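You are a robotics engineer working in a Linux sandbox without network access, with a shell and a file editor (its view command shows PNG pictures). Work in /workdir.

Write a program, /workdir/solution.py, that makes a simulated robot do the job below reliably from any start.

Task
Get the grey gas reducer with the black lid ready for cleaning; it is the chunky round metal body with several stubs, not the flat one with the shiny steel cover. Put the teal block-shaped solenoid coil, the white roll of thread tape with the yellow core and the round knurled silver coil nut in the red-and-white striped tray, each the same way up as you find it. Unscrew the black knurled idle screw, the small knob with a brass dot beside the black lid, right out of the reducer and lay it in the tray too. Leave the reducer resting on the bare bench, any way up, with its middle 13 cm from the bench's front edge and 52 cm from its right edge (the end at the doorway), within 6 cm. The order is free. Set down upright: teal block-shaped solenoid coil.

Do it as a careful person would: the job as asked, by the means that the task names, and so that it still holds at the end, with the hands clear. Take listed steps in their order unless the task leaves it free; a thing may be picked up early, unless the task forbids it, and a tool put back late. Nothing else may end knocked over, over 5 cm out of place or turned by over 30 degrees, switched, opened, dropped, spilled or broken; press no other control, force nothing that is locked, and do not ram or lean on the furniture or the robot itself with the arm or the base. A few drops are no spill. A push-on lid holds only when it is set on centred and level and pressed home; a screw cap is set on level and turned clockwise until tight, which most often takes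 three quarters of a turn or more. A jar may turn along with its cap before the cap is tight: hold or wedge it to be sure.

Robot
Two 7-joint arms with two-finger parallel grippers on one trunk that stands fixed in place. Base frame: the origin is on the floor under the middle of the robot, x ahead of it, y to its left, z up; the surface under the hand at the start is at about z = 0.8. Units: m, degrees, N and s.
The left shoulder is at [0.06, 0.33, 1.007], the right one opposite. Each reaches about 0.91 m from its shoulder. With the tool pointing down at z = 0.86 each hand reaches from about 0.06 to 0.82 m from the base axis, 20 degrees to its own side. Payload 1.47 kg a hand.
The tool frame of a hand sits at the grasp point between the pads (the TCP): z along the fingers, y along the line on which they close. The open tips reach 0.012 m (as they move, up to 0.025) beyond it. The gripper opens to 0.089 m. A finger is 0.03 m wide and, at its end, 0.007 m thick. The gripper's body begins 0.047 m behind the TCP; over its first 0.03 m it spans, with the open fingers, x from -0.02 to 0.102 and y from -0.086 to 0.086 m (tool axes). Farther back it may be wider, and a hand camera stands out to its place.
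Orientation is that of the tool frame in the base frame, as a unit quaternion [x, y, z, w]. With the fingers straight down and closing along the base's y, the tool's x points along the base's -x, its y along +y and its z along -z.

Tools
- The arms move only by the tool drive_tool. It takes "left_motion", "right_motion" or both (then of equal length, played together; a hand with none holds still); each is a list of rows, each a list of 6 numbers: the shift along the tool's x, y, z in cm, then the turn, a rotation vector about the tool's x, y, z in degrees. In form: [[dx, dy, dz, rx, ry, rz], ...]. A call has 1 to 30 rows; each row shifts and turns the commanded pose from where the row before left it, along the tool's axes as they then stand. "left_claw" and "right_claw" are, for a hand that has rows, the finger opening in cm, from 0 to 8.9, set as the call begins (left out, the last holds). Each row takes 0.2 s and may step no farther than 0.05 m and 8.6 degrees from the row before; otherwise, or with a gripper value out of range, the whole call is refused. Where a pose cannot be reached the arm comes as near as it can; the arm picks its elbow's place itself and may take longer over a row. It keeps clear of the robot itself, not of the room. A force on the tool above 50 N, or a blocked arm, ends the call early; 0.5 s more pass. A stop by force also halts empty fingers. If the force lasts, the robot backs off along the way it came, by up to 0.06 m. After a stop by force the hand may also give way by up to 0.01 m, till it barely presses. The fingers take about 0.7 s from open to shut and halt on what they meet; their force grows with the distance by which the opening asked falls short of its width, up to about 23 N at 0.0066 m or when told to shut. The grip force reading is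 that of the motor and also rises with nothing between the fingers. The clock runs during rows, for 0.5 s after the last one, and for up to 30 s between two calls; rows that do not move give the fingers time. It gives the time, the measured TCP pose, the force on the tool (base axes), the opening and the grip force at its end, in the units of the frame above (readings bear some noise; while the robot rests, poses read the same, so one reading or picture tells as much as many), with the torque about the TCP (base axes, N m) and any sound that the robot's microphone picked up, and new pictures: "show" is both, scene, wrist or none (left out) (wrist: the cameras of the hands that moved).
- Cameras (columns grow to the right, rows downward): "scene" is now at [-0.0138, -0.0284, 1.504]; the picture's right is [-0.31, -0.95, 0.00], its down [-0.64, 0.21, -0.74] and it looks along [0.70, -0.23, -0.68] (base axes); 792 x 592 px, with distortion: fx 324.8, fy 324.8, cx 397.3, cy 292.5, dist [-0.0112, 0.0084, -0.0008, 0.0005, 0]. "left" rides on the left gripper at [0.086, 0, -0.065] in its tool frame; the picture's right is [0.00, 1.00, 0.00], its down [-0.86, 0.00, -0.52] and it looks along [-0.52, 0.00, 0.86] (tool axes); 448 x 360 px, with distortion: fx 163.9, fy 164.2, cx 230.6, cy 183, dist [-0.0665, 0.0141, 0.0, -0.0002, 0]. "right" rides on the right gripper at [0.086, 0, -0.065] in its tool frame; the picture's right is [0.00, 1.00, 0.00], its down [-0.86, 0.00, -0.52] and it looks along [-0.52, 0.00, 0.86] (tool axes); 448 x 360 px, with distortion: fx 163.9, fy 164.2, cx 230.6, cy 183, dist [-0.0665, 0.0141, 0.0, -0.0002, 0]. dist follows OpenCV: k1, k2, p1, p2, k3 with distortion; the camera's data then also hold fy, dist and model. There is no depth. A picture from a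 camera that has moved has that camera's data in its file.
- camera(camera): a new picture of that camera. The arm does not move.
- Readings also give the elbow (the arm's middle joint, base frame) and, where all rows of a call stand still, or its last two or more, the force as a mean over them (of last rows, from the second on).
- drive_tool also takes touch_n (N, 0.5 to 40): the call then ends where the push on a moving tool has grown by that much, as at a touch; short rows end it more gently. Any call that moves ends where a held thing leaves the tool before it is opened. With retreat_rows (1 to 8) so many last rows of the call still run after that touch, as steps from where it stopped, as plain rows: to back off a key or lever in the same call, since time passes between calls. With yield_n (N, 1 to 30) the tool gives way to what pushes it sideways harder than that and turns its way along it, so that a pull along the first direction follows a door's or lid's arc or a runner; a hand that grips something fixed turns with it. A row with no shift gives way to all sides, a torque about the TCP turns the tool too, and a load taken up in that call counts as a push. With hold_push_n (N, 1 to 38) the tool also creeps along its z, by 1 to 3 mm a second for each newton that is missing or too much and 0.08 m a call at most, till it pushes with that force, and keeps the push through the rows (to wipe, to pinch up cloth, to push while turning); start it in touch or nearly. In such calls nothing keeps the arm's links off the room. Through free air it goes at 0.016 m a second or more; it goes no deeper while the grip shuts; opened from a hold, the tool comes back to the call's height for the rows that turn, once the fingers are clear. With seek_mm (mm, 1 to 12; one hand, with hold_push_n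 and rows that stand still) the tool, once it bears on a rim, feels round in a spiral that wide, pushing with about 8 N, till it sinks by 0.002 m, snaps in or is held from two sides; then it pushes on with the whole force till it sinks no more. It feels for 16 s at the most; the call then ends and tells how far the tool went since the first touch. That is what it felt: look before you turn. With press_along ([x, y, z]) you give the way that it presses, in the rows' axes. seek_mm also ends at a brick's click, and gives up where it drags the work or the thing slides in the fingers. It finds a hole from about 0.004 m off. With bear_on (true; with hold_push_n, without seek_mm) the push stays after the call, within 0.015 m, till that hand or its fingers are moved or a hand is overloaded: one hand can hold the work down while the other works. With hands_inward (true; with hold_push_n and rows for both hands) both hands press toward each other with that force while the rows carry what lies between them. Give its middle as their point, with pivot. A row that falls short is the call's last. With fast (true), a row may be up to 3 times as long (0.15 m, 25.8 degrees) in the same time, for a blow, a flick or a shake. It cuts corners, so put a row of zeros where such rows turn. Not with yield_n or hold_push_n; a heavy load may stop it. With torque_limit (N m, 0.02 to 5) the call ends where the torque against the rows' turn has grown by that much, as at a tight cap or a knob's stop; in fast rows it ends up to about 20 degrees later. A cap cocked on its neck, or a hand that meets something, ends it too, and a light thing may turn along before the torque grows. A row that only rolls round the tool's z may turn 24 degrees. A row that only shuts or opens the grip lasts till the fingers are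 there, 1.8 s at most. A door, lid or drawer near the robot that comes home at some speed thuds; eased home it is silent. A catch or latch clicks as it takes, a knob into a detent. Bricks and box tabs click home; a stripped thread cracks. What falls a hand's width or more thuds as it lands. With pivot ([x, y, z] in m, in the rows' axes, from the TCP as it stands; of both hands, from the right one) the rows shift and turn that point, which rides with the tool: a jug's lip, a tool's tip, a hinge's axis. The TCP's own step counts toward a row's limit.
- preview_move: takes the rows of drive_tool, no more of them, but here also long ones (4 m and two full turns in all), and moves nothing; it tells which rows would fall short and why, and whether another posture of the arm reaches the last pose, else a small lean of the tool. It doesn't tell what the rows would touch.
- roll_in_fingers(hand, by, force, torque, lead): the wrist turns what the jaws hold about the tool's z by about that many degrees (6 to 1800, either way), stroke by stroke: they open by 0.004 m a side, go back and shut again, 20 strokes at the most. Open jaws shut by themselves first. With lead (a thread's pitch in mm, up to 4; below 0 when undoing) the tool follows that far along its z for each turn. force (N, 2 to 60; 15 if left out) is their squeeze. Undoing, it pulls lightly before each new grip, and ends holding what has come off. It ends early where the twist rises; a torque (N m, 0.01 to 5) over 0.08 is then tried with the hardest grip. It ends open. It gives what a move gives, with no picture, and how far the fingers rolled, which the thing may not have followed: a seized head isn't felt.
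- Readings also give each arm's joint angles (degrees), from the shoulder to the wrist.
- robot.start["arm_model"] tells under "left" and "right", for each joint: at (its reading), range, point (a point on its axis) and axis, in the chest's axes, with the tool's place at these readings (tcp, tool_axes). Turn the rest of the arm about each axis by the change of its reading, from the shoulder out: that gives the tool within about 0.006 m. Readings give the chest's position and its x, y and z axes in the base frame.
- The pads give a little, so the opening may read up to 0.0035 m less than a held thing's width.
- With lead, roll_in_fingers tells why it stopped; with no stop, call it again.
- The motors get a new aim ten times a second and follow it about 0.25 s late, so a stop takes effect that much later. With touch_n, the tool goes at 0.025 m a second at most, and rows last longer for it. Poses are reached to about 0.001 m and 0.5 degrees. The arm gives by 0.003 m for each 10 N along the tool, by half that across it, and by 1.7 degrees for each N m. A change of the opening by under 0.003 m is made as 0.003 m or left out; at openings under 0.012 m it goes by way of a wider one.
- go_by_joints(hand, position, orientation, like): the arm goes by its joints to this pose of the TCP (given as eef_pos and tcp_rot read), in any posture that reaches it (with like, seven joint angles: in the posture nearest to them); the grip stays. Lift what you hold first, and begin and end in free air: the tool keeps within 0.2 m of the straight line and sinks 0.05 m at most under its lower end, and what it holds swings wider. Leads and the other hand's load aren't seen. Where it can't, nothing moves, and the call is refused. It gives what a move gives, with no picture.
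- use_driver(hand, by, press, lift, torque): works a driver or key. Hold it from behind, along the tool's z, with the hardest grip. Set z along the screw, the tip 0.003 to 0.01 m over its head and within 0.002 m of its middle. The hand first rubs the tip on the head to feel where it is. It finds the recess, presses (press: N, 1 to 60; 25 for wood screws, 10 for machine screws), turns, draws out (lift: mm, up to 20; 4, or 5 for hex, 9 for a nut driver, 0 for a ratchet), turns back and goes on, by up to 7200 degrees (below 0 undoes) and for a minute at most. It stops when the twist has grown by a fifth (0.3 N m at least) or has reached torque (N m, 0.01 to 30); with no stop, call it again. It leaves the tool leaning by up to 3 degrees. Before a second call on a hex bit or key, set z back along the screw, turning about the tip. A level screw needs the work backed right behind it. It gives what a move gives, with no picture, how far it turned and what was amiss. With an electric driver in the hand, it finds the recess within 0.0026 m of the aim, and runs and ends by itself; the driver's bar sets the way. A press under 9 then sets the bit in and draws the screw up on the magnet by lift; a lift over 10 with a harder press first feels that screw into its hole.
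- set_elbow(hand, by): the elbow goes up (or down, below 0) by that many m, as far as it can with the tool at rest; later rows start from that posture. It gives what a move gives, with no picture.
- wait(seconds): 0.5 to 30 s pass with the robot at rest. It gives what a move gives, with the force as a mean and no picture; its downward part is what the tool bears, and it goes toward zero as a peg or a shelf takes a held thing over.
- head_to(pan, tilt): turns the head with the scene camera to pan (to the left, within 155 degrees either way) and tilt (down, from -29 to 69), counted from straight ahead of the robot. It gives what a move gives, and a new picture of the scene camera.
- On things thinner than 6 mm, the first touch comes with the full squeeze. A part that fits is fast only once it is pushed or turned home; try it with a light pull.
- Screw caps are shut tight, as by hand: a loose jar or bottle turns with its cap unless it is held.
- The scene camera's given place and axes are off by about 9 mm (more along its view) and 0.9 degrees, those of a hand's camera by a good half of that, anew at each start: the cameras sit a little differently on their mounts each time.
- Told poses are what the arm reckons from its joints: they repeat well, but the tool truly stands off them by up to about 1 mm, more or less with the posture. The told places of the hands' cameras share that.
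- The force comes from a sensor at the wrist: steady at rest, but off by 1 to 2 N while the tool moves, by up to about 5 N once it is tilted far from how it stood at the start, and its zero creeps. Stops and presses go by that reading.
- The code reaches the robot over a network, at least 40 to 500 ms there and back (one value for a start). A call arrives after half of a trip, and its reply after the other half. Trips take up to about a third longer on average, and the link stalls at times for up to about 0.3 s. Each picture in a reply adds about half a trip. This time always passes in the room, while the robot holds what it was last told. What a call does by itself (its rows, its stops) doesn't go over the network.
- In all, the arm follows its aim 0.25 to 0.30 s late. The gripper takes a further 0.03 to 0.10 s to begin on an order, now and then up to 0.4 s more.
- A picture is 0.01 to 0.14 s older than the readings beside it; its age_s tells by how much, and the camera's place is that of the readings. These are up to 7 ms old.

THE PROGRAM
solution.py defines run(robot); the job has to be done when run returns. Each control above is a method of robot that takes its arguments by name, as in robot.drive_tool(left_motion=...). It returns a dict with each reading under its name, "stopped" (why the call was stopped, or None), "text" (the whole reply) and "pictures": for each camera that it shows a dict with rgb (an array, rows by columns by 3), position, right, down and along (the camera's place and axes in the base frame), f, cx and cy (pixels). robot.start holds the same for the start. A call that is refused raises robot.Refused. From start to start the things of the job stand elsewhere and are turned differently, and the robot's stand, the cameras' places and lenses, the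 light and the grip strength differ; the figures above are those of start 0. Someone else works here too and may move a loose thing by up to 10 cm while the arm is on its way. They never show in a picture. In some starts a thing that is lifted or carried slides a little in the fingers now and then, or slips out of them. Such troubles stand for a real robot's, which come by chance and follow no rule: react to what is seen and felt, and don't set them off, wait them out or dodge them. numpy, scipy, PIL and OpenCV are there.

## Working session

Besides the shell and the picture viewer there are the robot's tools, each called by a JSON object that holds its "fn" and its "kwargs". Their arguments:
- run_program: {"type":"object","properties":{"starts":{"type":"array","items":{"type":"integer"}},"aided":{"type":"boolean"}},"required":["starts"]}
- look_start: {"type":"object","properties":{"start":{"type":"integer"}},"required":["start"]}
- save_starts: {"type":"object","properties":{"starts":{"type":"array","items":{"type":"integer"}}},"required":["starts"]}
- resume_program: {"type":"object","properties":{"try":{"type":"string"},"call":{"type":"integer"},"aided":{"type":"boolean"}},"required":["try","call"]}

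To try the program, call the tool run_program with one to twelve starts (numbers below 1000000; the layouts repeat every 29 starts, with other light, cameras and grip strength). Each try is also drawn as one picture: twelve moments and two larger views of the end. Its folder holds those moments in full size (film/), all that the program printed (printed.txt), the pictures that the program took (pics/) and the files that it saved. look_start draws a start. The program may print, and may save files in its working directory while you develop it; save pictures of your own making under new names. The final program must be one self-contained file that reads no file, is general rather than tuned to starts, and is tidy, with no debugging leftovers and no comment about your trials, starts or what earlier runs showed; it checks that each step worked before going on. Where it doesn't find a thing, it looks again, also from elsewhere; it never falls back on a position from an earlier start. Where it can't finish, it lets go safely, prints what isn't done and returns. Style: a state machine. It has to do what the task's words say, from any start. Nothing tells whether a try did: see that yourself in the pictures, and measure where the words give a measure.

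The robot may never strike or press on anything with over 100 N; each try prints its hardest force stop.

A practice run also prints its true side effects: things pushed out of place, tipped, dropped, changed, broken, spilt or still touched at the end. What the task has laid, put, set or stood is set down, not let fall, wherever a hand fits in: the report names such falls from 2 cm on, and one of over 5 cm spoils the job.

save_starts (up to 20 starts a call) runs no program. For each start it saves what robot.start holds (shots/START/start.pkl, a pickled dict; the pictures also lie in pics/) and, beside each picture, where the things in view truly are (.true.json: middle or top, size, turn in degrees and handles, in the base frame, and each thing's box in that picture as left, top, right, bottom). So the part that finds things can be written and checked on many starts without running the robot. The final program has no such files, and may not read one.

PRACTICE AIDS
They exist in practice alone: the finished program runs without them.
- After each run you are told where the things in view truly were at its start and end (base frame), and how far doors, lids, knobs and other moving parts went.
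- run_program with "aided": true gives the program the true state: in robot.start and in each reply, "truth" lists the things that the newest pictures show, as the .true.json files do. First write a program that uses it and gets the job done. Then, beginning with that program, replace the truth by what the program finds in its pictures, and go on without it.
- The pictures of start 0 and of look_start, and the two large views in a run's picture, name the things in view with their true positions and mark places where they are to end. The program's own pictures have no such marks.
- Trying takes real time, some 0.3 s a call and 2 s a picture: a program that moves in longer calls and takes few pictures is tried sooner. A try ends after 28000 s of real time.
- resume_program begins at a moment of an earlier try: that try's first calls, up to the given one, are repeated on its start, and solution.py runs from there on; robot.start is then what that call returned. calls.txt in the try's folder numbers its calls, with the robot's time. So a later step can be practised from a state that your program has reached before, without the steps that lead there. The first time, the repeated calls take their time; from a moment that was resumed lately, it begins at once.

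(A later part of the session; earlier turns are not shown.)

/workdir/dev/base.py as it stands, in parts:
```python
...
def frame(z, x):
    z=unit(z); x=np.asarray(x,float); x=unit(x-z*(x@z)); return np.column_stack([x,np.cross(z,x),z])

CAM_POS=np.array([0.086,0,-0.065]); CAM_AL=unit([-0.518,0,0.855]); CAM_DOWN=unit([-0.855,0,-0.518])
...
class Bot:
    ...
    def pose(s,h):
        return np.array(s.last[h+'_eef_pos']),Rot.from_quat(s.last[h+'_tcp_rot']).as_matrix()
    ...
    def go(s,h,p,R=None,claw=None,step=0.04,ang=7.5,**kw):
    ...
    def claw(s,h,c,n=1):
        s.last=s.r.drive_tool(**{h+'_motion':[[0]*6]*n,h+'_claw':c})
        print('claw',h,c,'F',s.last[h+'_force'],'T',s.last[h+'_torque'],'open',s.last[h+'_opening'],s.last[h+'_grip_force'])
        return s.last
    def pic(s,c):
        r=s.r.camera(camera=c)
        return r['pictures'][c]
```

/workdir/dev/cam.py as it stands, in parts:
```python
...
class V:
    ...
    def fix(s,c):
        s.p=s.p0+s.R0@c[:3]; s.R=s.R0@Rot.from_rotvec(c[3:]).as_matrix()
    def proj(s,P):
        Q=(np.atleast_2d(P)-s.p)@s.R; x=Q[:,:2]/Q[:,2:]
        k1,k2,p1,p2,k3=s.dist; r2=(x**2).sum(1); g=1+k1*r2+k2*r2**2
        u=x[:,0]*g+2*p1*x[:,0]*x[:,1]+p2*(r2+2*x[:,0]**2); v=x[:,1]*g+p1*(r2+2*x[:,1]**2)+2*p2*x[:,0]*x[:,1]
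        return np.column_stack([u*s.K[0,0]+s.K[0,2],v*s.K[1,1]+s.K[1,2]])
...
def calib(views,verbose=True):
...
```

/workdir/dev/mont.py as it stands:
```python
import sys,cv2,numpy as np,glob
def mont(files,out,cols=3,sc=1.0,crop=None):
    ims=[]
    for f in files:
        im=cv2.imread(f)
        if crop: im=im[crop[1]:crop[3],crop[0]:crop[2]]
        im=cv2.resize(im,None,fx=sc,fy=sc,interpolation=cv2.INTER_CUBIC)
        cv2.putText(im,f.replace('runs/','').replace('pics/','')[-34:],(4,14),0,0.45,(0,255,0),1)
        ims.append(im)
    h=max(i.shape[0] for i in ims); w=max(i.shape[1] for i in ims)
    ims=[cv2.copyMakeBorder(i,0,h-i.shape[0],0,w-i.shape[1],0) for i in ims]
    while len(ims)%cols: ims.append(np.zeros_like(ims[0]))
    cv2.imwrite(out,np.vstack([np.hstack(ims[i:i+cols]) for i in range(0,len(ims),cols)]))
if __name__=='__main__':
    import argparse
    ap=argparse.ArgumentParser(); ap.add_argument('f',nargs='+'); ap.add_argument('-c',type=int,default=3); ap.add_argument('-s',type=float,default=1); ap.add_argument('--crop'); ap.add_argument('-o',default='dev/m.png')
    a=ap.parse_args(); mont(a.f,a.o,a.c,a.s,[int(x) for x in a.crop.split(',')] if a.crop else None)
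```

View /workdir/dev/m.png

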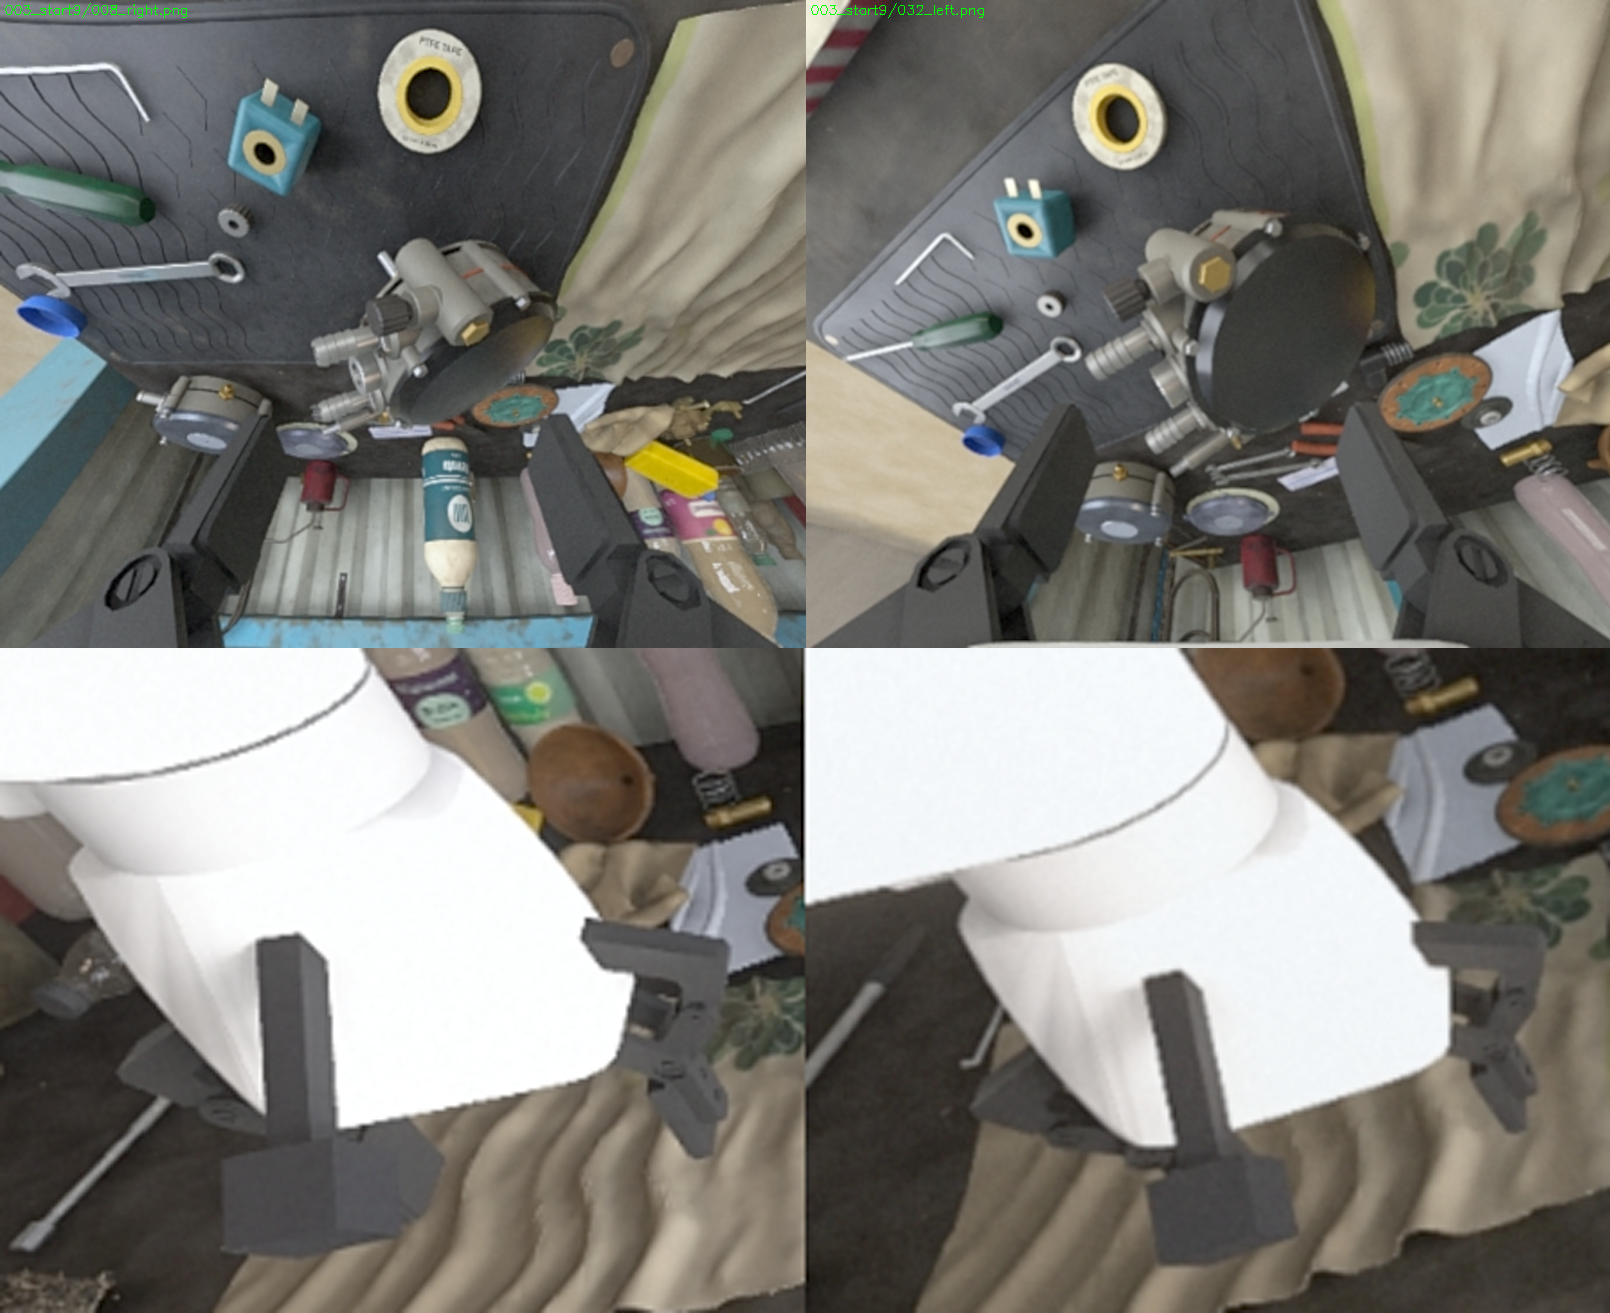

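```bash
cd /workdir; cat >> dev/base.py <<'E'
def local_frame(yaw,tilt=61):
    yaw=np.radians(yaw); t=np.radians(tilt)
    X=np.array([np.cos(yaw),np.sin(yaw),0]); Z=np.array([-np.sin(yaw)*np.sin(t),np.cos(yaw)*np.sin(t),np.cos(t)])
    return np.column_stack([X,np.cross(Z,X),Z])
def rz(a): return Rot.from_euler('z',a,degrees=True).as_matrix()
def ry(a): return Rot.from_euler('y',a,degrees=True).as_matrix()
def rx(a): return Rot.from_euler('x',a,degrees=True).as_matrix()
DOWN=frame([0,0,-1],[-1,0,0])
E
cat > dev/e2.py <<'E'
def run(robot):
    b=Bot(robot)
    C=np.array([0.683,0.032,0.857]); L=local_frame(168)
    W=lambda *l: C+L@np.array(l)/1000
    b.go('left',[0.3,0.45,1.15])
    h='right'
    R=frame(-L[:,2],L[:,0])
    b.go(h,[0.55,-0.12,1.05],R); b.pic(h)
    b.go(h,W(3,-24,150),R); b.pic(h); b.pic('scene')
    for a in (-30,30,60,90,120,150,180):
        b.go(h,W(10,-30,150),R@rz(a) if a<179 else R@rz(179)); b.pic(h)
    b.go(h,W(10,-30,150),R@rz(90))
    b.go(h,W(10,-30,150),R)
    # low views from the front
    for p,zz,xx in (([0.53,0.06,0.93],[0.6,0,-0.8],[-1,0,0]),([0.55,0.08,0.89],[0.7,0,-0.7],[-1,0,0]),([0.57,-0.07,0.90],[0.55,0.45,-0.6],[-1,-0.7,0])):
        b.go(h,[0.53,-0.05,0.98]); b.go(h,np.array(p)+[0,0,0.06],frame(zz,xx)); b.go(h,p); b.pic(h)
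    b.go(h,[0.5,-0.2,1.1]); b.pic('scene')
E
cat dev/base.py dev/e2.py > solution.py; python3 - <<'E'
exec(open('/workdir/dev/base.py').read())
L=local_frame(168); R=frame(-L[:,2],L[:,0])
for a in (-30,0,30,90,150): print(a,(R@rz(a))[:,0], (np.array([0.683,0.032,0.857])+L@[0.01,-0.03,0.15]+R@rz(a)@CAM_POS))
E
```

```text
-30 [-0.89749946 -0.05705088 -0.43730985] [ 0.55996111 -0.14053484  0.94986401]
0 [-9.78147601e-01  2.07911691e-01  4.87711058e-19] [ 0.55302537 -0.11774806  0.98747266]
30 [-0.79670188  0.41716449  0.43730985] [ 0.5686297  -0.09975232  1.02508131]
90 [0.10079759 0.47421537 0.87461971] [ 0.64581466 -0.09484594  1.06268995]
150 [0.89749946 0.05705088 0.43730985] [ 0.71433102 -0.13072209  1.02508131]
```

{"fn": "run_program", "kwargs": {"starts": [9], "aided": true}}

```text
start 9: the program ran to its end; ended at 57 s after 36 calls; force stops 0; side effects: none; picture: runs/004_start9/film.png
truly, at the start (base frame, m): teal solenoid coil middle [0.545, -0.052, 0.825], turned -125.0 degrees; striped card tray top [0.36, -0.12, 0.802], turned -90.0 degrees; thread tape spool middle [0.531, 0.036, 0.813], turned 76.0 degrees; knurled coil nut middle [0.605, -0.11, 0.811], turned -90.0 degrees; black-lidded gas reducer middle [0.683, 0.032, 0.857], turned 168.0 degrees; bench front strip top [0.36, 0.23, 0.8], turned -90.0 degrees; striped card tray middle [0.36, -0.12, 0.81], turned -90.0 degrees; hex key middle [0.525, -0.181, 0.807], turned -88.0 degrees; black knurled idle screw middle [0.607, 0.019, 0.912], turned 168.0 degrees; green screwdriver middle [0.562, -0.266, 0.817], turned -107.0 degrees; 19 mm spanner middle [0.655, -0.238, 0.809], turned -87.0 degrees
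truly, at the end (base frame, m): teal solenoid coil middle [0.545, -0.052, 0.825], turned -125.0 degrees; striped card tray top [0.36, -0.12, 0.802], turned -90.0 degrees; thread tape spool middle [0.531, 0.036, 0.813], turned 76.0 degrees; knurled coil nut middle [0.605, -0.11, 0.811], turned -90.0 degrees; black-lidded gas reducer middle [0.683, 0.032, 0.857], turned 168.0 degrees; bench front strip top [0.36, 0.23, 0.8], turned -90.0 degrees; green screwdriver middle [0.562, -0.266, 0.817], turned -107.0 degrees; hex key middle [0.525, -0.181, 0.807], turned -88.0 degrees; black knurled idle screw middle [0.607, 0.019, 0.912], turned 168.0 degrees; 19 mm spanner middle [0.655, -0.238, 0.809], turned -87.0 degrees; striped card tray middle [0.36, -0.12, 0.81], turned -90.0 degrees; blue jar lid middle [0.705, -0.362, 0.813], turned -90.0 degrees; hex cover bolt middle [0.829, -0.289, 0.857], turned -125.0 degrees
08.9, 0.1, 26.7, -76.0]
go right [ 0.649 -0.08   0.956] err [-0.7  0.5  0.4] 0.4 F [-0.6, -0.7, -0.6] T [0.03, -0.11, -0.09] open 0.0889 0.1 J [131.0, -54.8, -105.1, 108.7, 11.2, 27.4, -53.3]
go right [ 0.649 -0.08   0.956] err [ 0.1  0.4 -0.2] 0.51 F [-0.6, -0.4, -0.5] T [0.01, -0.12, -0.09] open 0.0889 0.1 J [132.7, -50.3, -108.0, 108.7, 21.9, 27.7, -30.4]
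go right [ 0.649 -0.08   0.956] err [ 0.8 -0.5  0.1] 0.18 F [-0.2, -0.9, -0.6] T [0.04, -0.08, -0.03] open 0.0889 0.0 J [135.7, -45.2, -112.6, 107.4, 31.9, 30.9, -8.1]
go right [ 0.649 -0.08   0.956] err [-0.1  0.1  0.6] 0.6 F [-0.2, -0.4, -0.2] T [-0.02, -0.06, -0.04] open 0.0889 0.1 J [129.2, -60.5, -102.1, 109.0, -0.9, 26.7, -75.5]
go right [ 0.649 -0.08   0.956] err [-0.7 -0.8  0.3] 0.31 F [-0.2, -0.5, 1.0] T [-0.15, -0.06, -0.06] open 0.0889 0.0 J [126.8, -77.3, -94.3, 107.5, -34.2, 31.5, -142.7]
go right [ 0.53 -0.05  0.98] err [-0.2 -0.2 -0.7] 0.19 F [-0.9, -0.5, -0.8] T [0.05, -0.12, -0.13] open 0.0889 0.1 J [115.2, -67.7, -90.4, 132.9, -36.3, 17.7, -131.6]
go right [0.53 0.06 0.99] err [0.4 0.  0.6] 0.41 F [-0.3, -0.6, 0.1] T [0.06, -0.04, 0.06] open 0.0889 0.0 J [170.0, -22.1, -115.4, 107.9, -63.9, 53.0, -94.8]
go right [0.53 0.06 0.93] err [-1.2  0.9 -0.1] 0.0 F [-0.6, -0.4, -0.2] T [0.04, -0.09, 0.04] open 0.0889 0.0 J [169.1, -32.5, -112.6, 110.6, -78.0, 55.8, -85.1]
go right [ 0.53 -0.05  0.98] err [ 0.1 -0.7 -0.3] 0.0 F [-0.3, -0.2, 0.2] T [0.01, -0.03, 0.02] open 0.0889 0.1 J [124.5, -19.9, -83.0, 125.5, -66.9, 44.3, -98.0]
go right [0.55 0.08 0.95] err [ 0.9 -0.1  0.3] 0.33 F [0.6, -0.5, 0.4] T [0.04, 0.08, 0.06] open 0.0889 0.1 J [173.5, -35.8, -112.9, 106.5, -88.0, 61.4, -80.1]
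go right [0.55 0.08 0.89] err [-1.2  0.6 -0.7] 0.16 F [-0.1, -0.4, 0.5] T [0.03, 0.03, 0.05] open 0.0889 0.0 J [173.5, -45.9, -111.8, 108.5, -99.6, 65.5, -73.8]
go right [ 0.53 -0.05  0.98] err [ 0.8 -0.1  0.2] 0.16 F [-0.3, -0.4, -0.2] T [0.02, -0.07, 0.04] open 0.0889 0.1 J [127.1, -30.9, -80.3, 128.4, -87.5, 54.6, -84.6]
go right [ 0.57 -0.07  0.96] err [-0.3  0.7  0.3] 0.25 F [-0.2, -0.2, -0.4] T [-0.01, -0.09, -0.01] open 0.0889 0.0 J [119.1, -50.9, -92.3, 128.4, -101.2, 23.0, -119.7]
go right [ 0.57 -0.07  0.9 ] err [ 0.1 -0.9 -0.9] 0.27 F [-0.3, -0.3, -0.1] T [-0.02, -0.07, 0.01] open 0.0889 0.0 J [123.6, -57.3, -99.7, 128.0, -117.7, 24.3, -110.1]
go right [ 0.5 -0.2  1.1] err [1.3 1.2 1.2] 0.15 F [-0.2, -0.3, -0.3] T [0.0, -0.09, 0.02] open 0.0889 0.0 J [81.6, -65.5, -56.4, 140.8, -61.7, 41.1, -157.1]
```

```bash
cd /workdir; grep ^go runs/004_start9/printed.txt | head -6;  python3 dev/mont.py runs/004_start9/pics/0*right.png -c 4 -s 2 --crop 130,100,330,280
```

```text
go left [0.3  0.45 1.15] err [-0.4  0.1  0.1] 0.36 F [0.1, -0.4, 0.1] T [0.03, 0.0, 0.0] open 0.0889 0.1 J [51.7, -58.4, -34.1, 116.0, -31.3, 113.8, -161.7]
go right [ 0.55 -0.12  1.05] err [-0.1  0.  -0.7] 0.21 F [-0.4, -0.5, -1.2] T [0.06, -0.1, -0.06] open 0.0889 0.1 J [101.7, -51.6, -79.9, 127.7, 6.4, 30.9, -161.5]
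go right [ 0.655 -0.084  0.951] err [-0.2 -0.3  0.9] 0.34 F [-0.3, -0.3, -0.5] T [-0.02, -0.09, -0.06] open 0.0889 0.2 J [128.5, -66.8, -100.1, 107.5, -13.4, 28.0, -157.1]
go right [ 0.649 -0.08   0.956] err [ 0.3 -0.2  0. ] 0.31 F [-0.2, -0.6, -0.4] T [-0.01, -0.08, -0.05] open 0.0889 0.0 J [126.8, -82.5, -91.8, 106.6, -42.4, 34.3, -168.1]
go right [ 0.649 -0.08   0.956] err [ 0.2 -0.2  0. ] 0.25 F [-0.4, -0.5, -0.3] T [-0.02, -0.09, -0.06] open 0.0889 0.2 J [127.5, -71.5, -97.1, 108.0, -23.8, 29.2, -119.6]
go right [ 0.649 -0.08   0.956] err [-0.5  0.7  0. ] 0.17 F [-0.5, -0.3, -0.1] T [-0.07, -0.09, -0.09] open 0.0889 0.1 J [128.1, -66.1, -99.5, 109.1, -13.1, 26.9, -96.8]
```

View /workdir/dev/m.png

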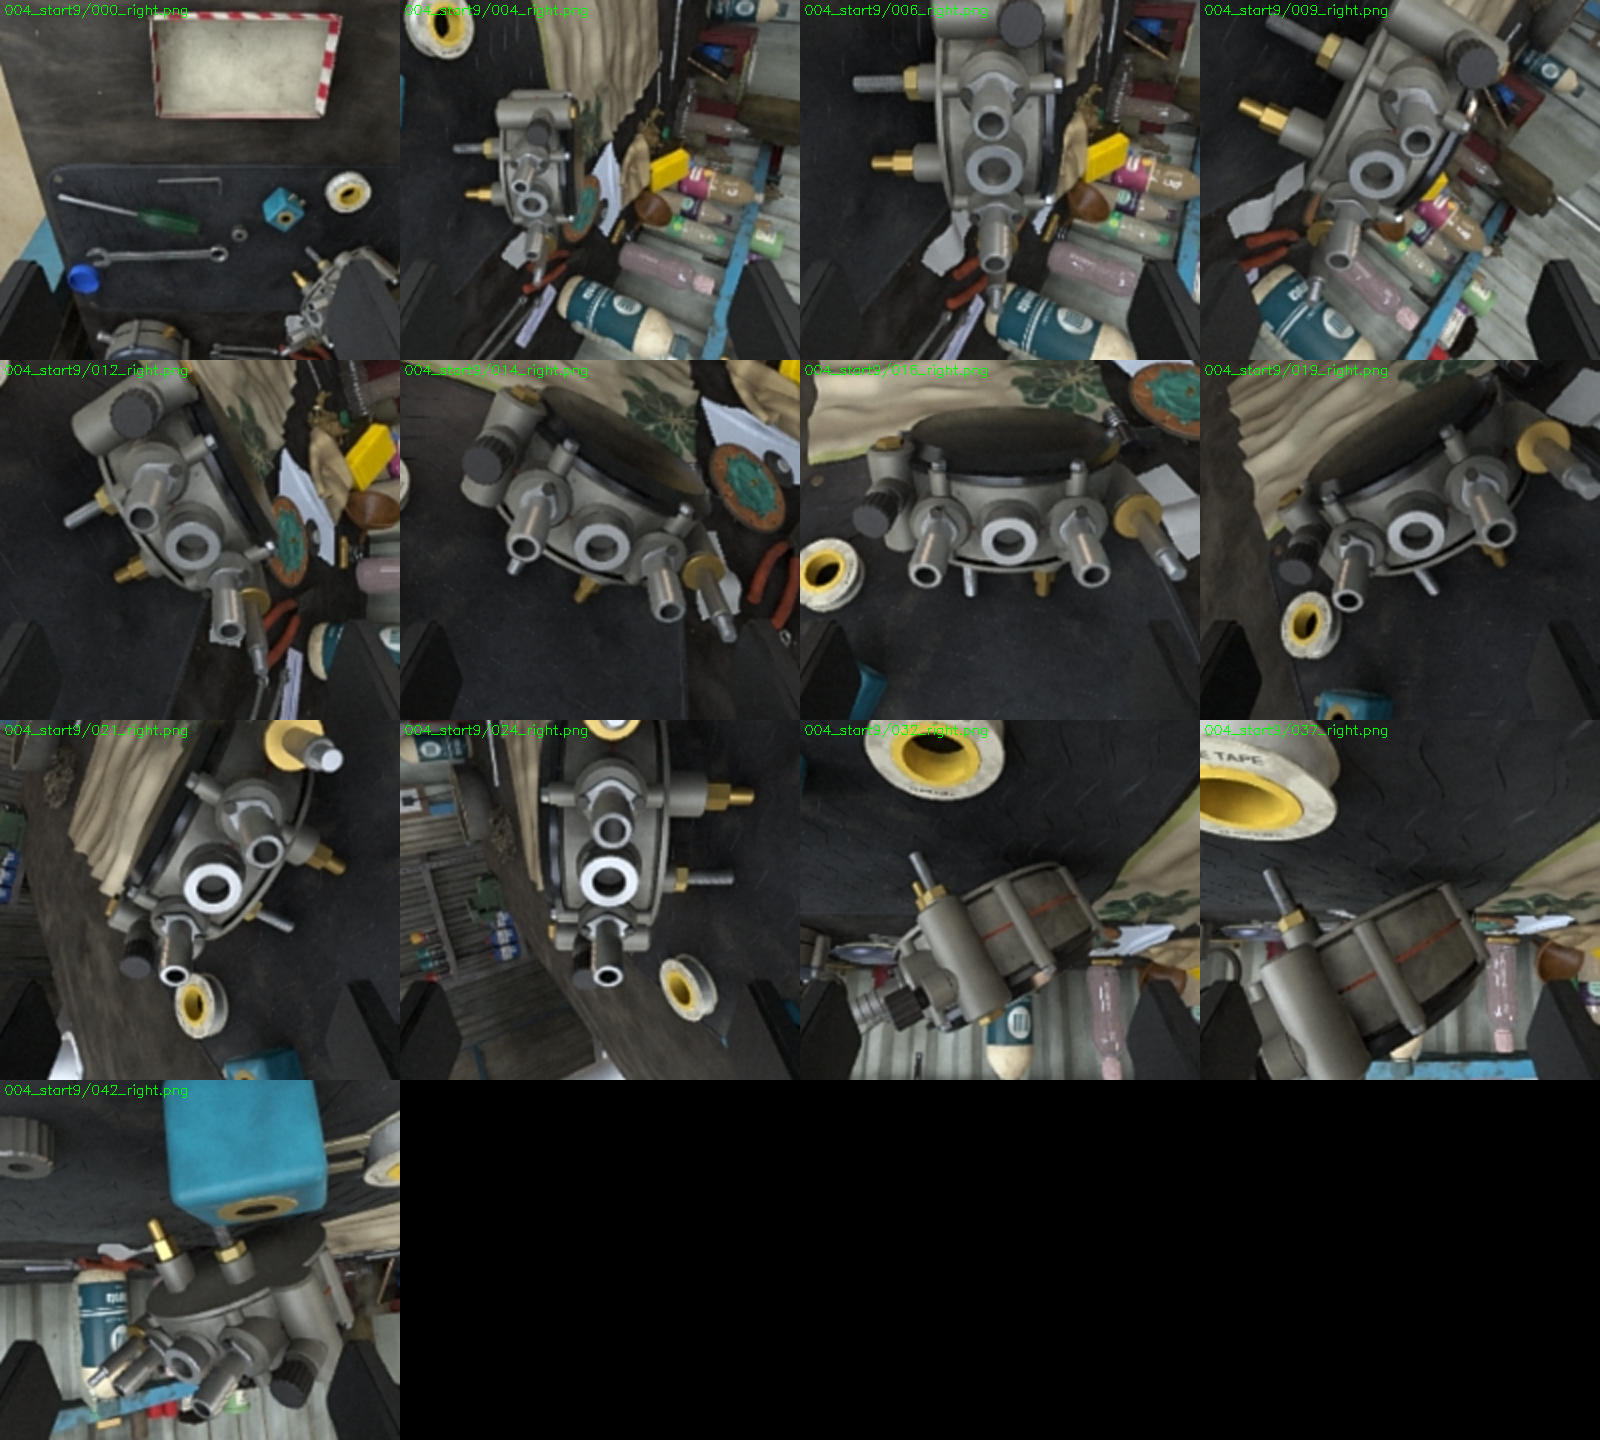

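View /workdir/runs/004_start9/film.png

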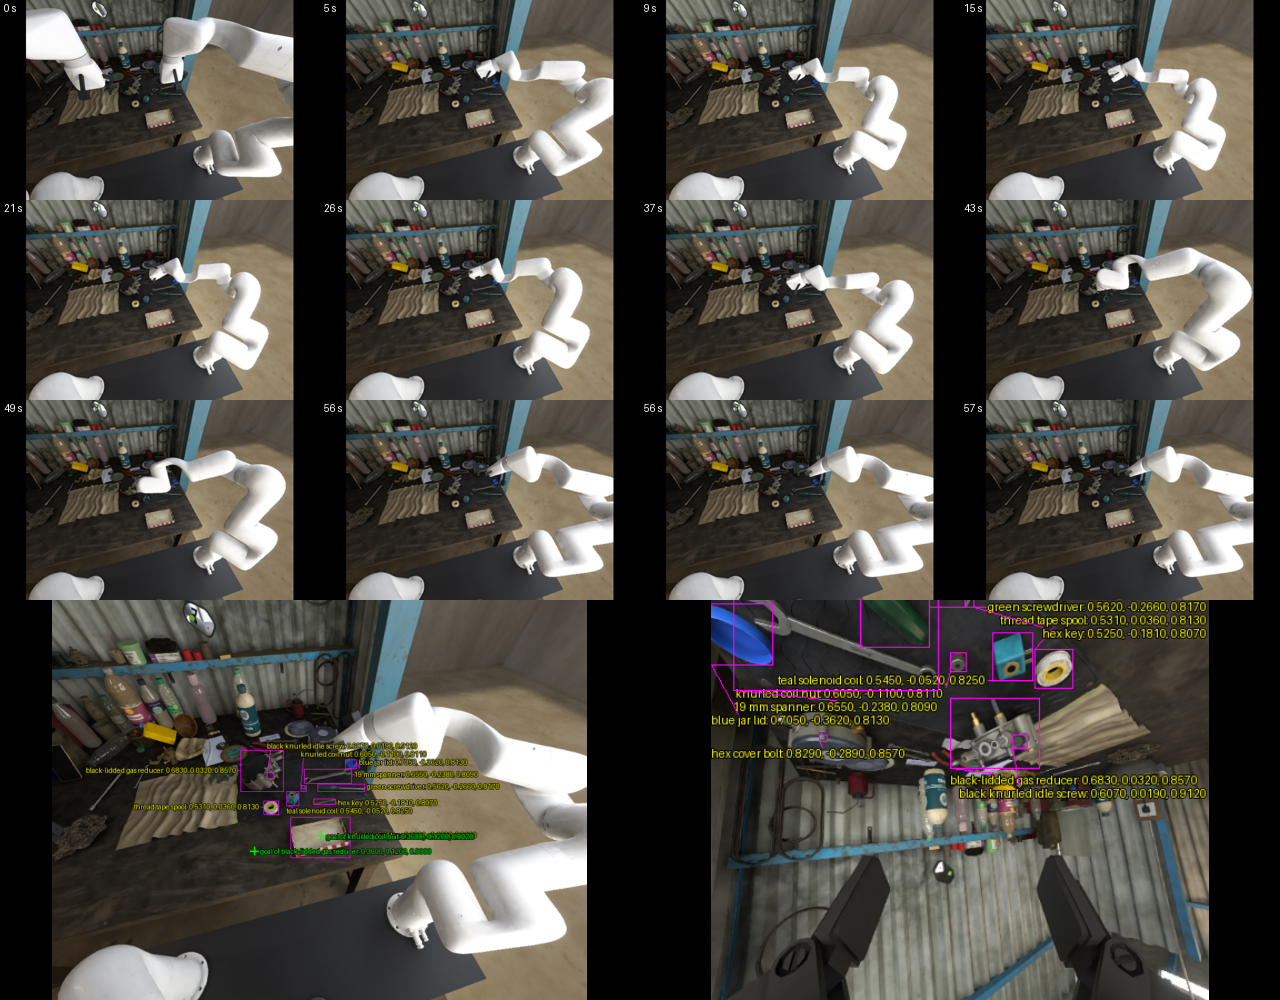

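```bash
cd /workdir; cat > dev/model.py <<'E'
import numpy as np
# name, axis, centre(2 other coords), from, to, radius   (mm, local frame)
CX,CZ=3.5,-20.5
PARTS=[('drum','y',(CX,CZ),-48,2,69),('back','y',(CX,CZ),2,6,72),('lid','y',(CX,CZ),-58,-48,68),
('boss','y',(71.8,18.5),-59,4,13.7),('plug','y',(71.8,18.5),-63.5,-59,7),('neck','z',(71.8,-34.2),18,46,10.5),('knob','z',(71.8,-34.2),50,64.5,9.3),
('stub1','z',(40.5,-23),55,93,7.8),('stub2','z',(-33.5,-23),55,93,7.8),('base1','z',(40.5,-23),30,53,14),('base2','z',(-33.5,-23),30,53,14),
('port','z',(3.5,-23),50,66,12.5),('pin','y',(32.3,10.5),30,63.5,4),('pinb','y',(32.3,10.5),6,30,8),('nip','y',(-25,10),38,62,4),('nipb','y',(-25,10),6,30,10),
('sol','z',(-70,-34),35,80,6),('solf','z',(-70,-34),30,34,14)]
for k in range(6):
    a=np.radians(60*k); PARTS.append(('lug','y',(CX+73.3*np.cos(a),CZ+73.3*np.sin(a)),-52,6,5))
def circles(parts=PARTS):
    t=np.linspace(0,2*np.pi,60)
    for n,ax,c,a,b,r in parts:
        for h in (a,b):
            u=c[0]+r*np.cos(t); v=c[1]+r*np.sin(t); w=np.full_like(t,h)
            yield n,(np.column_stack([u,w,v]) if ax=='y' else np.column_stack([u,v,w]))/1000
E
cat > dev/t3.py <<'E'
import sys; sys.path.insert(0,'dev')
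from cam import *; from base import *; from model import *
import os,pickle
vs={f[5:8]+'/'+f.split('/')[-1][:-4]:V(f) for f in sorted(glob.glob('runs/00[34]_start9/pics/*t.png'))}
if not os.path.exists('dev/c9.pkl'):
    pickle.dump(calib(list(vs.values())),open('dev/c9.pkl','wb'))
c=pickle.load(open('dev/c9.pkl','rb'))
for v in vs.values(): v.fix(c[v.cam])
C=np.array([0.683,0.032,0.857]); L=local_frame(168)
def ov(n,S=4,W=200,H=170,cen=(0,-20,10)):
    v=vs[n]; c=v.proj(C+L@np.array(cen)/1000)[0]; x0,y0=int(c[0]-W/2),int(c[1]-H/2)
    im=cv2.resize(v.bgr[y0:y0+H,x0:x0+W],None,fx=S,fy=S,interpolation=cv2.INTER_CUBIC); im=(255*(im/255.)**0.7).astype(np.uint8)
    for nm,P in circles():
        uv=(v.proj(C+P@L.T)-[x0,y0]+0.5)*S-0.5
        cv2.polylines(im,[(uv*16).astype(np.int32)],False,(0,255,0) if nm!='lug' else (255,128,0),1,cv2.LINE_AA,4)
    return im
if __name__=='__main__':
    I=[ov(n) for n in sys.argv[1:]]
    cv2.imwrite('dev/m.png',np.vstack([np.hstack(I[i:i+2]) for i in range(0,len(I),2)]))
E
python3 dev/t3.py 004/006_right 004/016_right 004/032_right 003/032_left
```

```text
matches 10983 inl 5597 med 0.6678079750807792
left [ 1.98 -2.92  7.17] [-0.1   0.37  0.4 ] sd [0.16 0.13 0.14] [0.02 0.02 0.02]
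right [ 3.21 -5.34  7.89] [-0.18 -0.16  0.31] sd [0.06 0.06 0.1 ] [0.01 0.01 0.01]
```

View /workdir/dev/m.png

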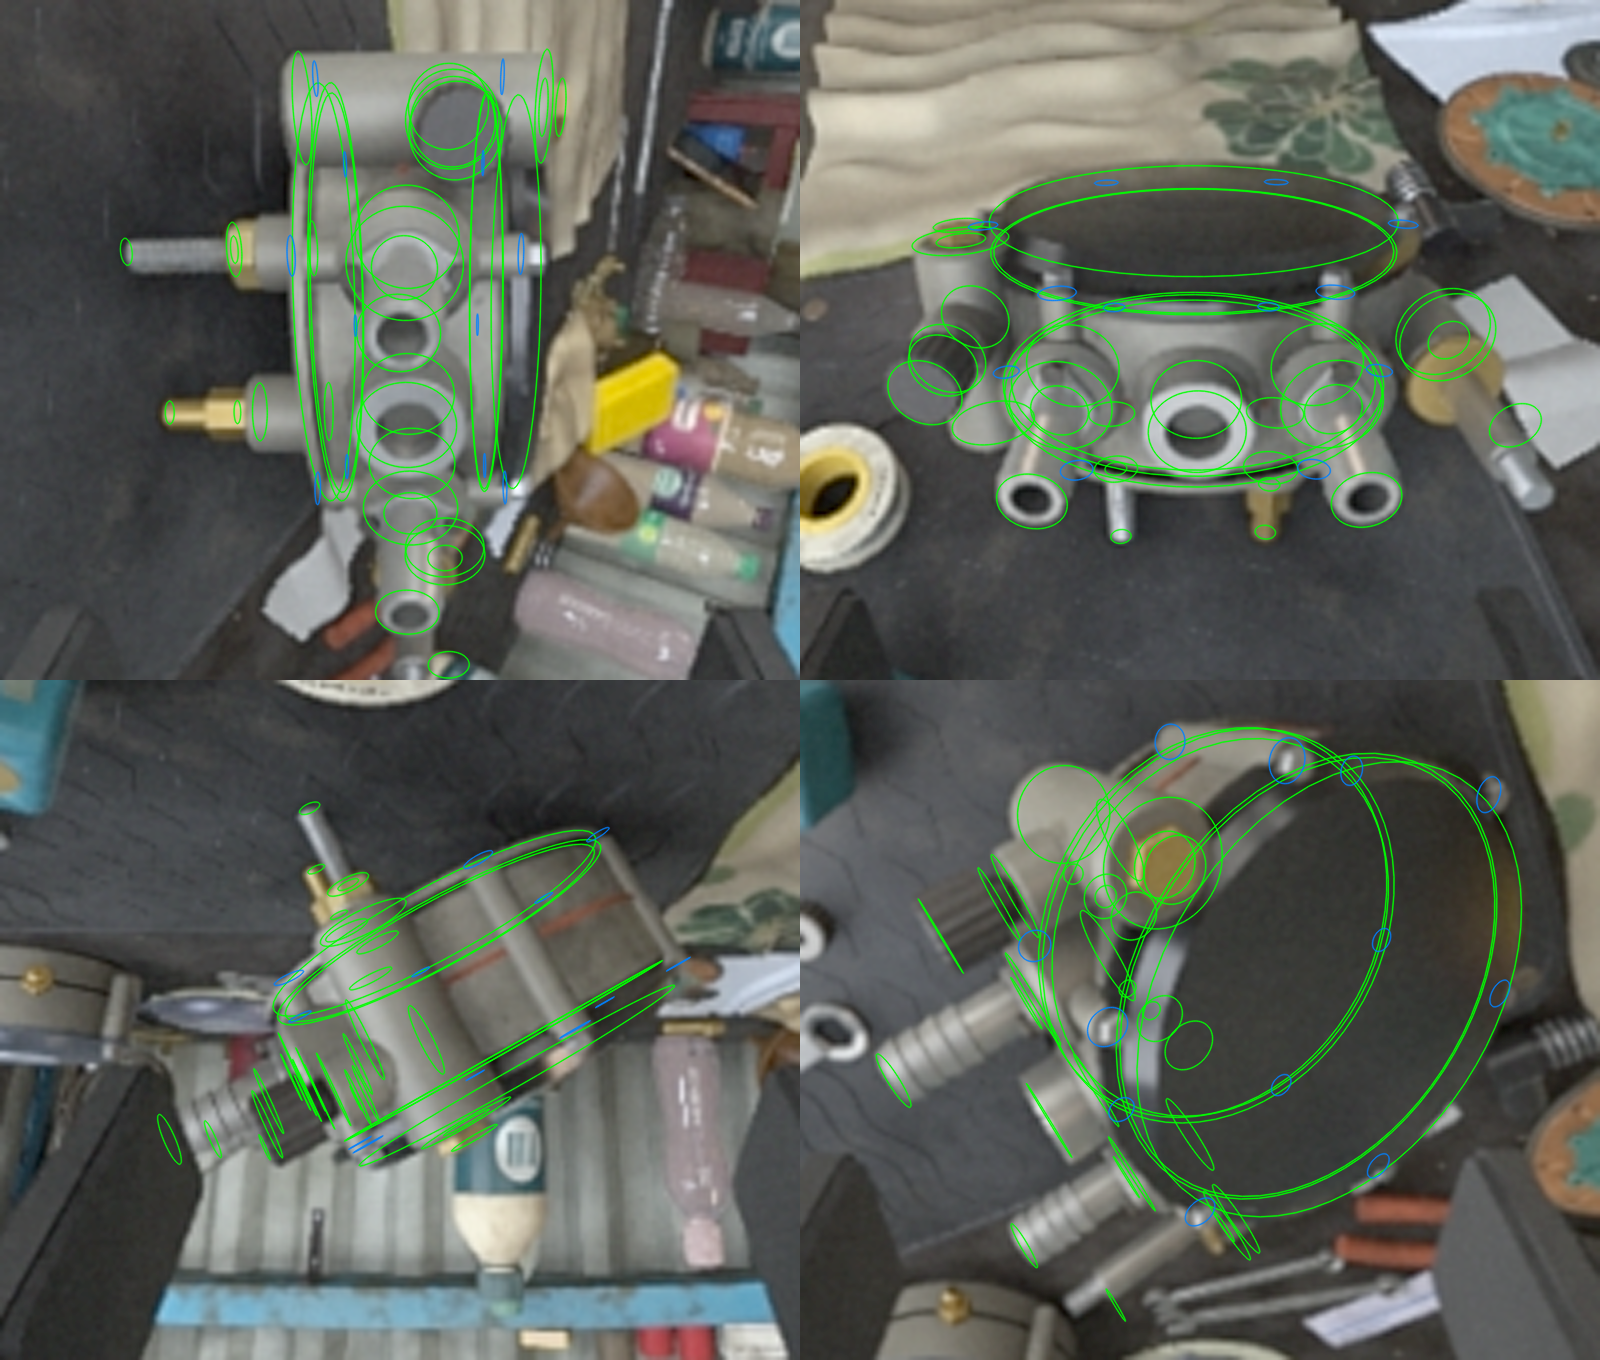

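```bash
cd /workdir; cat >> dev/base.py <<'E'
def tr(b,*names):
    for t in b.last.get('truth',[]):
        if any(n in t['name'] for n in names) and 'centre' in t: print('   truth',t['name'],t['centre'],t['yaw'],t['tilt'])
E
cat > dev/e3.py <<'E'
def run(robot):
    b=Bot(robot)
    C=np.array([0.683,0.032,0.857]); L=local_frame(168)
    W=lambda *l: C+L@np.array(l)/1000
    b.go('left',[0.3,0.45,1.15])
    h='right'
    R=frame(-L[:,2],L[:,0])
    b.go(h,[0.55,-0.12,1.05],R)
    b.go(h,W(4,-26,130),R); b.pic(h)
    b.go(h,W(4,-26,75),R,step=0.02); b.pic(h)
    b.go(h,W(4,-26,35),R,step=0.005,touch_n=4); b.pic(h)
    print(robot.wait(seconds=0.5)['text'])
    b.claw(h,5.0,3); b.pic(h)
    p,R=b.pose(h)
    for dz in (0.003,0.008,0.015,0.03):
        b.go(h,p+[0,0,dz],R,step=0.005); b.last=robot.wait(seconds=0.5); print(b.last['right_force'],b.last['right_torque'])
        b.last=robot.camera(camera=h); tr(b,'reducer')
    b.go(h,p+[-0.27,0,0.03],R,step=0.02); b.last=robot.camera(camera=h); tr(b,'reducer')
    b.go(h,p+[-0.32,0.09,0.03],R,step=0.02); b.last=robot.camera(camera=h); tr(b,'reducer')
    b.go(h,p+[-0.32,0.09,-0.004],R,step=0.005); b.last=robot.camera(camera=h); tr(b,'reducer')
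    b.claw(h,8.9,2); b.last=robot.camera(camera=h); tr(b,'reducer')
    p,R=b.pose(h); b.go(h,p-R[:,2]*0.11,R,step=0.02); b.last=robot.camera(camera=h); tr(b,'reducer')
    b.pic('scene')
E
cat dev/base.py dev/e3.py > solution.py
```

```text
(no output)
```

{"fn": "run_program", "kwargs": {"starts": [9], "aided": true}}

```text
start 9: the program crashed; ended at 20 s after 14 calls; force stops 0; side effects: reducer is still touched; picture: runs/005_start9/film.png
truly, at the start (base frame, m): teal solenoid coil middle [0.545, -0.052, 0.825], turned -125.0 degrees; striped card tray top [0.36, -0.12, 0.802], turned -90.0 degrees; thread tape spool middle [0.531, 0.036, 0.813], turned 76.0 degrees; knurled coil nut middle [0.605, -0.11, 0.811], turned -90.0 degrees; black-lidded gas reducer middle [0.683, 0.032, 0.857], turned 168.0 degrees; bench front strip top [0.36, 0.23, 0.8], turned -90.0 degrees; striped card tray middle [0.36, -0.12, 0.81], turned -90.0 degrees; hex key middle [0.525, -0.181, 0.807], turned -88.0 degrees; black knurled idle screw middle [0.607, 0.019, 0.912], turned 168.0 degrees; green screwdriver middle [0.562, -0.266, 0.817], turned -107.0 degrees; 19 mm spanner middle [0.655, -0.238, 0.809], turned -87.0 degrees
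truly, at the end (base frame, m): teal solenoid coil middle [0.545, -0.052, 0.825], turned -125.0 degrees; striped card tray top [0.36, -0.12, 0.802], turned -90.0 degrees; thread tape spool middle [0.531, 0.036, 0.813], turned 76.0 degrees; knurled coil nut middle [0.605, -0.11, 0.811], turned -90.0 degrees; black-lidded gas reducer middle [0.683, 0.032, 0.857], turned 168.0 degrees; bench front strip top [0.36, 0.23, 0.8], turned -90.0 degrees; black knurled idle screw middle [0.607, 0.019, 0.912], turned 168.0 degrees; black hose elbow middle [0.835, 0.139, 0.811], turned -90.0 degrees; hex key middle [0.525, -0.181, 0.807], turned -88.0 degrees; green screwdriver middle [0.562, -0.266, 0.817], turned -107.0 degrees; 19 mm spanner middle [0.655, -0.238, 0.809], turned -87.0 degrees; 10 mm spanner middle [0.938, -0.076, 0.803], turned -96.0 degrees; orange pliers middle [0.962, 0.085, 0.806], turned -128.0 degrees; pliers jaw middle [0.972, 0.056, 0.806], turned to 0.0 degrees (shut 0.0, open 32.0); orange diaphragm middle [0.932, 0.182, 0.809], turned -90.0 degrees; 13 mm spanner middle [0.978, -0.067, 0.803], turned -104.0 degrees
truly, parts that move: pliers jaw turns from 0 (shut) to 32 (open) degrees: 0 at the start, 0 to 0 on the way, 0 at the end
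6, -0.3, -0.8] T [0.03, -0.12, -0.1] open 0.0889 0.0 J [101.6, -50.9, -79.9, 127.5, 7.5, 31.4, -162.4]
go right [ 0.658 -0.066  0.943] err [ 0.3 -0.1 -0.9] 0.28 F [-0.4, -0.6, -0.4] T [0.02, -0.09, -0.05] open 0.0889 0.0 J [131.7, -67.4, -101.7, 106.5, -13.1, 25.9, -157.3]
go right [ 0.668 -0.019  0.916] err [ 0.5 -1.  -0.1] 0.39 F [0.3, -0.7, -0.5] T [0.01, -0.05, 0.02] open 0.0889 0.0 J [140.6, -69.7, -105.6, 102.0, -14.6, 21.7, -156.2]
go right [0.675 0.015 0.897] err [-0.2  0.5  0.2] 0.36 F [-0.4, -0.5, -0.4] T [-0.01, -0.09, -0.07] open 0.0889 0.1 J [147.5, -71.6, -108.3, 97.2, -15.7, 20.3, -155.4]
time_s: 14.5
left_eef_pos: [0.2997, 0.45, 1.15]
left_tcp_rot: [0.0, 1.0, 0.0, -0.001]
left_force: [0.0, 0.3, -0.2]
left_mean force: [-0.01, 0.17, -0.23]
left_torque: [-0.06, -0.01, 0.0]
left_opening: 0.0889
left_grip_force: 0.1
left_joint angles: [51.6, -58.2, -34.1, 116.0, -31.3, 113.8, -161.8]
left_elbow: [-0.057, 0.5249, 1.1991]
right_eef_pos: [0.6752, 0.0153, 0.8971]
right_tcp_rot: [0.089, 0.858, 0.503, 0.051]
right_force: [-0.4, -0.4, -0.4]
right_mean force: [-0.43, -0.51, -0.36]
right_torque: [-0.02, -0.09, -0.07]
right_opening: 0.0889
right_grip_force: 0.2
right_joint angles: [147.5, -71.6, -108.3, 97.2, -15.7, 20.2, -155.4]
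right_elbow: [0.326, -0.44, 1.084]
chest position: [0.0, 0.0001, 1.0071]
chest axes: [[1.0, 0.0, 0.0], [0.0, 1.0, 0.0], [0.0, 0.0, 1.0]]
head pan, tilt: [-14.3, 50.3]
claw right 5.0 F [-0.2, 0.1, 2.3] T [0.01, -0.12, -0.08] open 0.0751 21.9
go right [0.675 0.016 0.901] err [ 0.  0. -3.] 0.11 F [0.2, 0.0, -2.0] T [0.01, -0.14, 0.01] open 0.0751 22.0 J [147.4, -71.6, -108.1, 97.4, -15.9, 19.9, -155.5]
[-0.5, -0.9, -3.9] [0.18, -0.14, -0.02]
   truth black-lidded gas reducer [0.683, 0.032, 0.857] 168.0 61
Traceback (most recent call last):
  File "solution.py", line 76, in run
    b.go(h,p+[0,0,dz],R,step=0.005); b.last=robot.wait(seconds=0.5); print(b.last['right_force'],b.last['right_torque'])
    ~~~~^^^^^^^^^^^^^^^^^^^^^^^^^^^
  File "solution.py", line 32, in go
    p0,R0=s.pose(h); p=np.array(p,float)
          ~~~~~~^^^
  File "solution.py", line 22, in pose
    return np.array(s.last[h+'_eef_pos']),Rot.from_quat(s.last[h+'_tcp_rot']).as_matrix()
                    ~~~~~~^^^^^^^^^^^^^^
KeyError: 'right_eef_pos'
```

```bash
cd /workdir; python3 dev/mont.py runs/005_start9/pics/0*right.png -c 3 -s 1.2
```

```text
(no output)
```

View /workdir/dev/m.png

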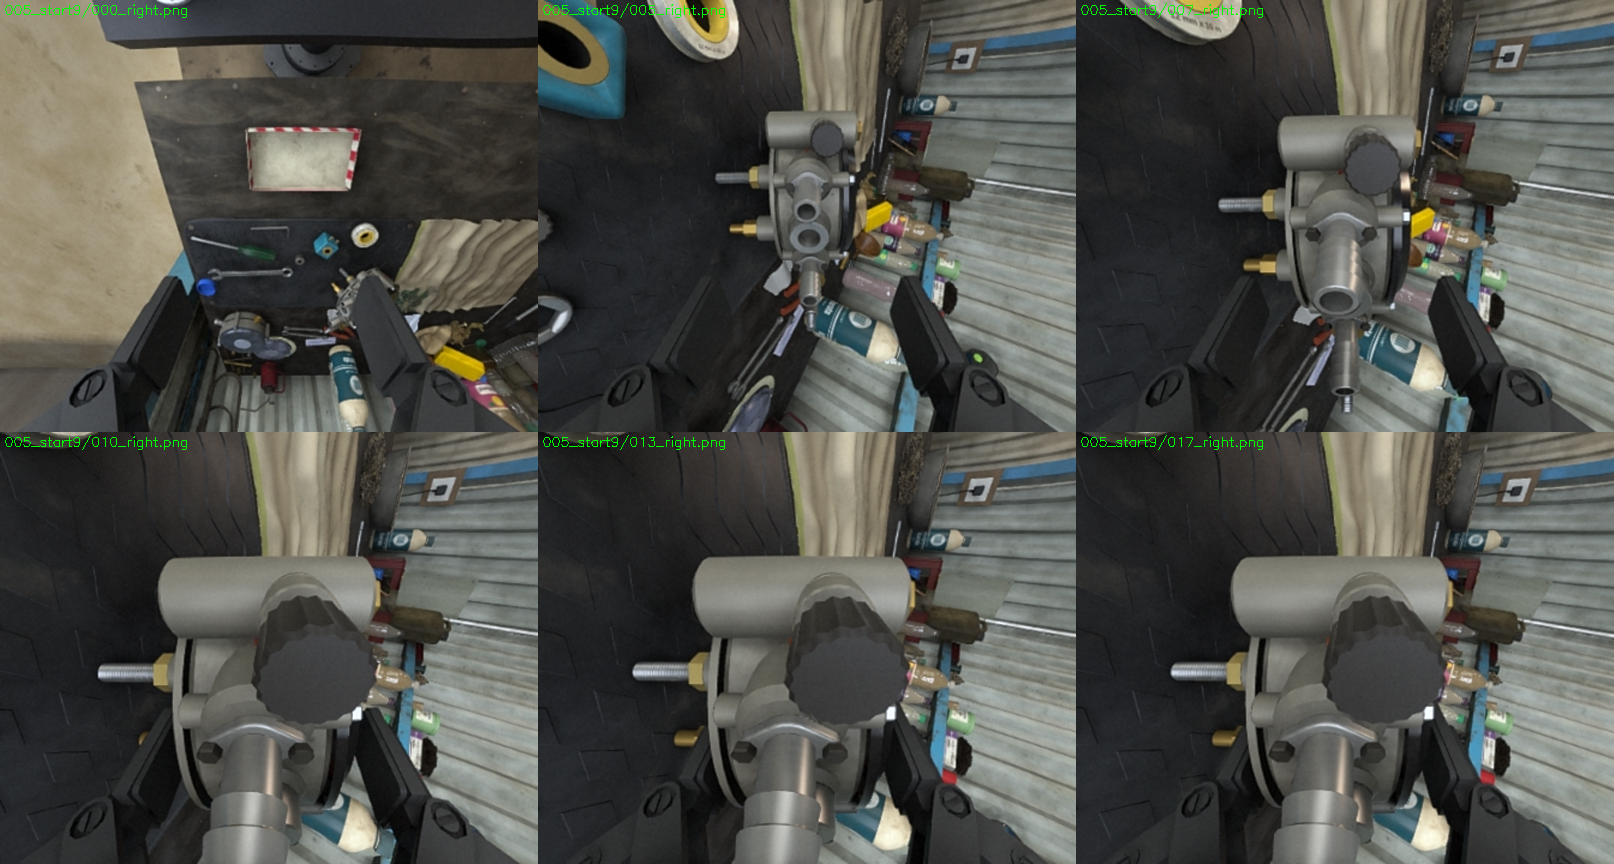

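```bash
cd /workdir; python3 - <<'E'
s=open('dev/base.py').read()
s=s.replace("        return r['pictures'][c]","        s.truth=r.get('truth',[])\n        return r['pictures'][c]").replace("b.last.get('truth',[])","b.truth")
open('dev/base.py','w').write(s)
s=open('dev/e3.py').read()
s=s.replace("b.last=robot.camera(camera=h)","b.pic(h)").replace("print(robot.wait(seconds=0.5)['text'])","pass")
open('dev/e3.py','w').write(s)
E
cat dev/base.py dev/e3.py > solution.py
```

```text
(no output)
```

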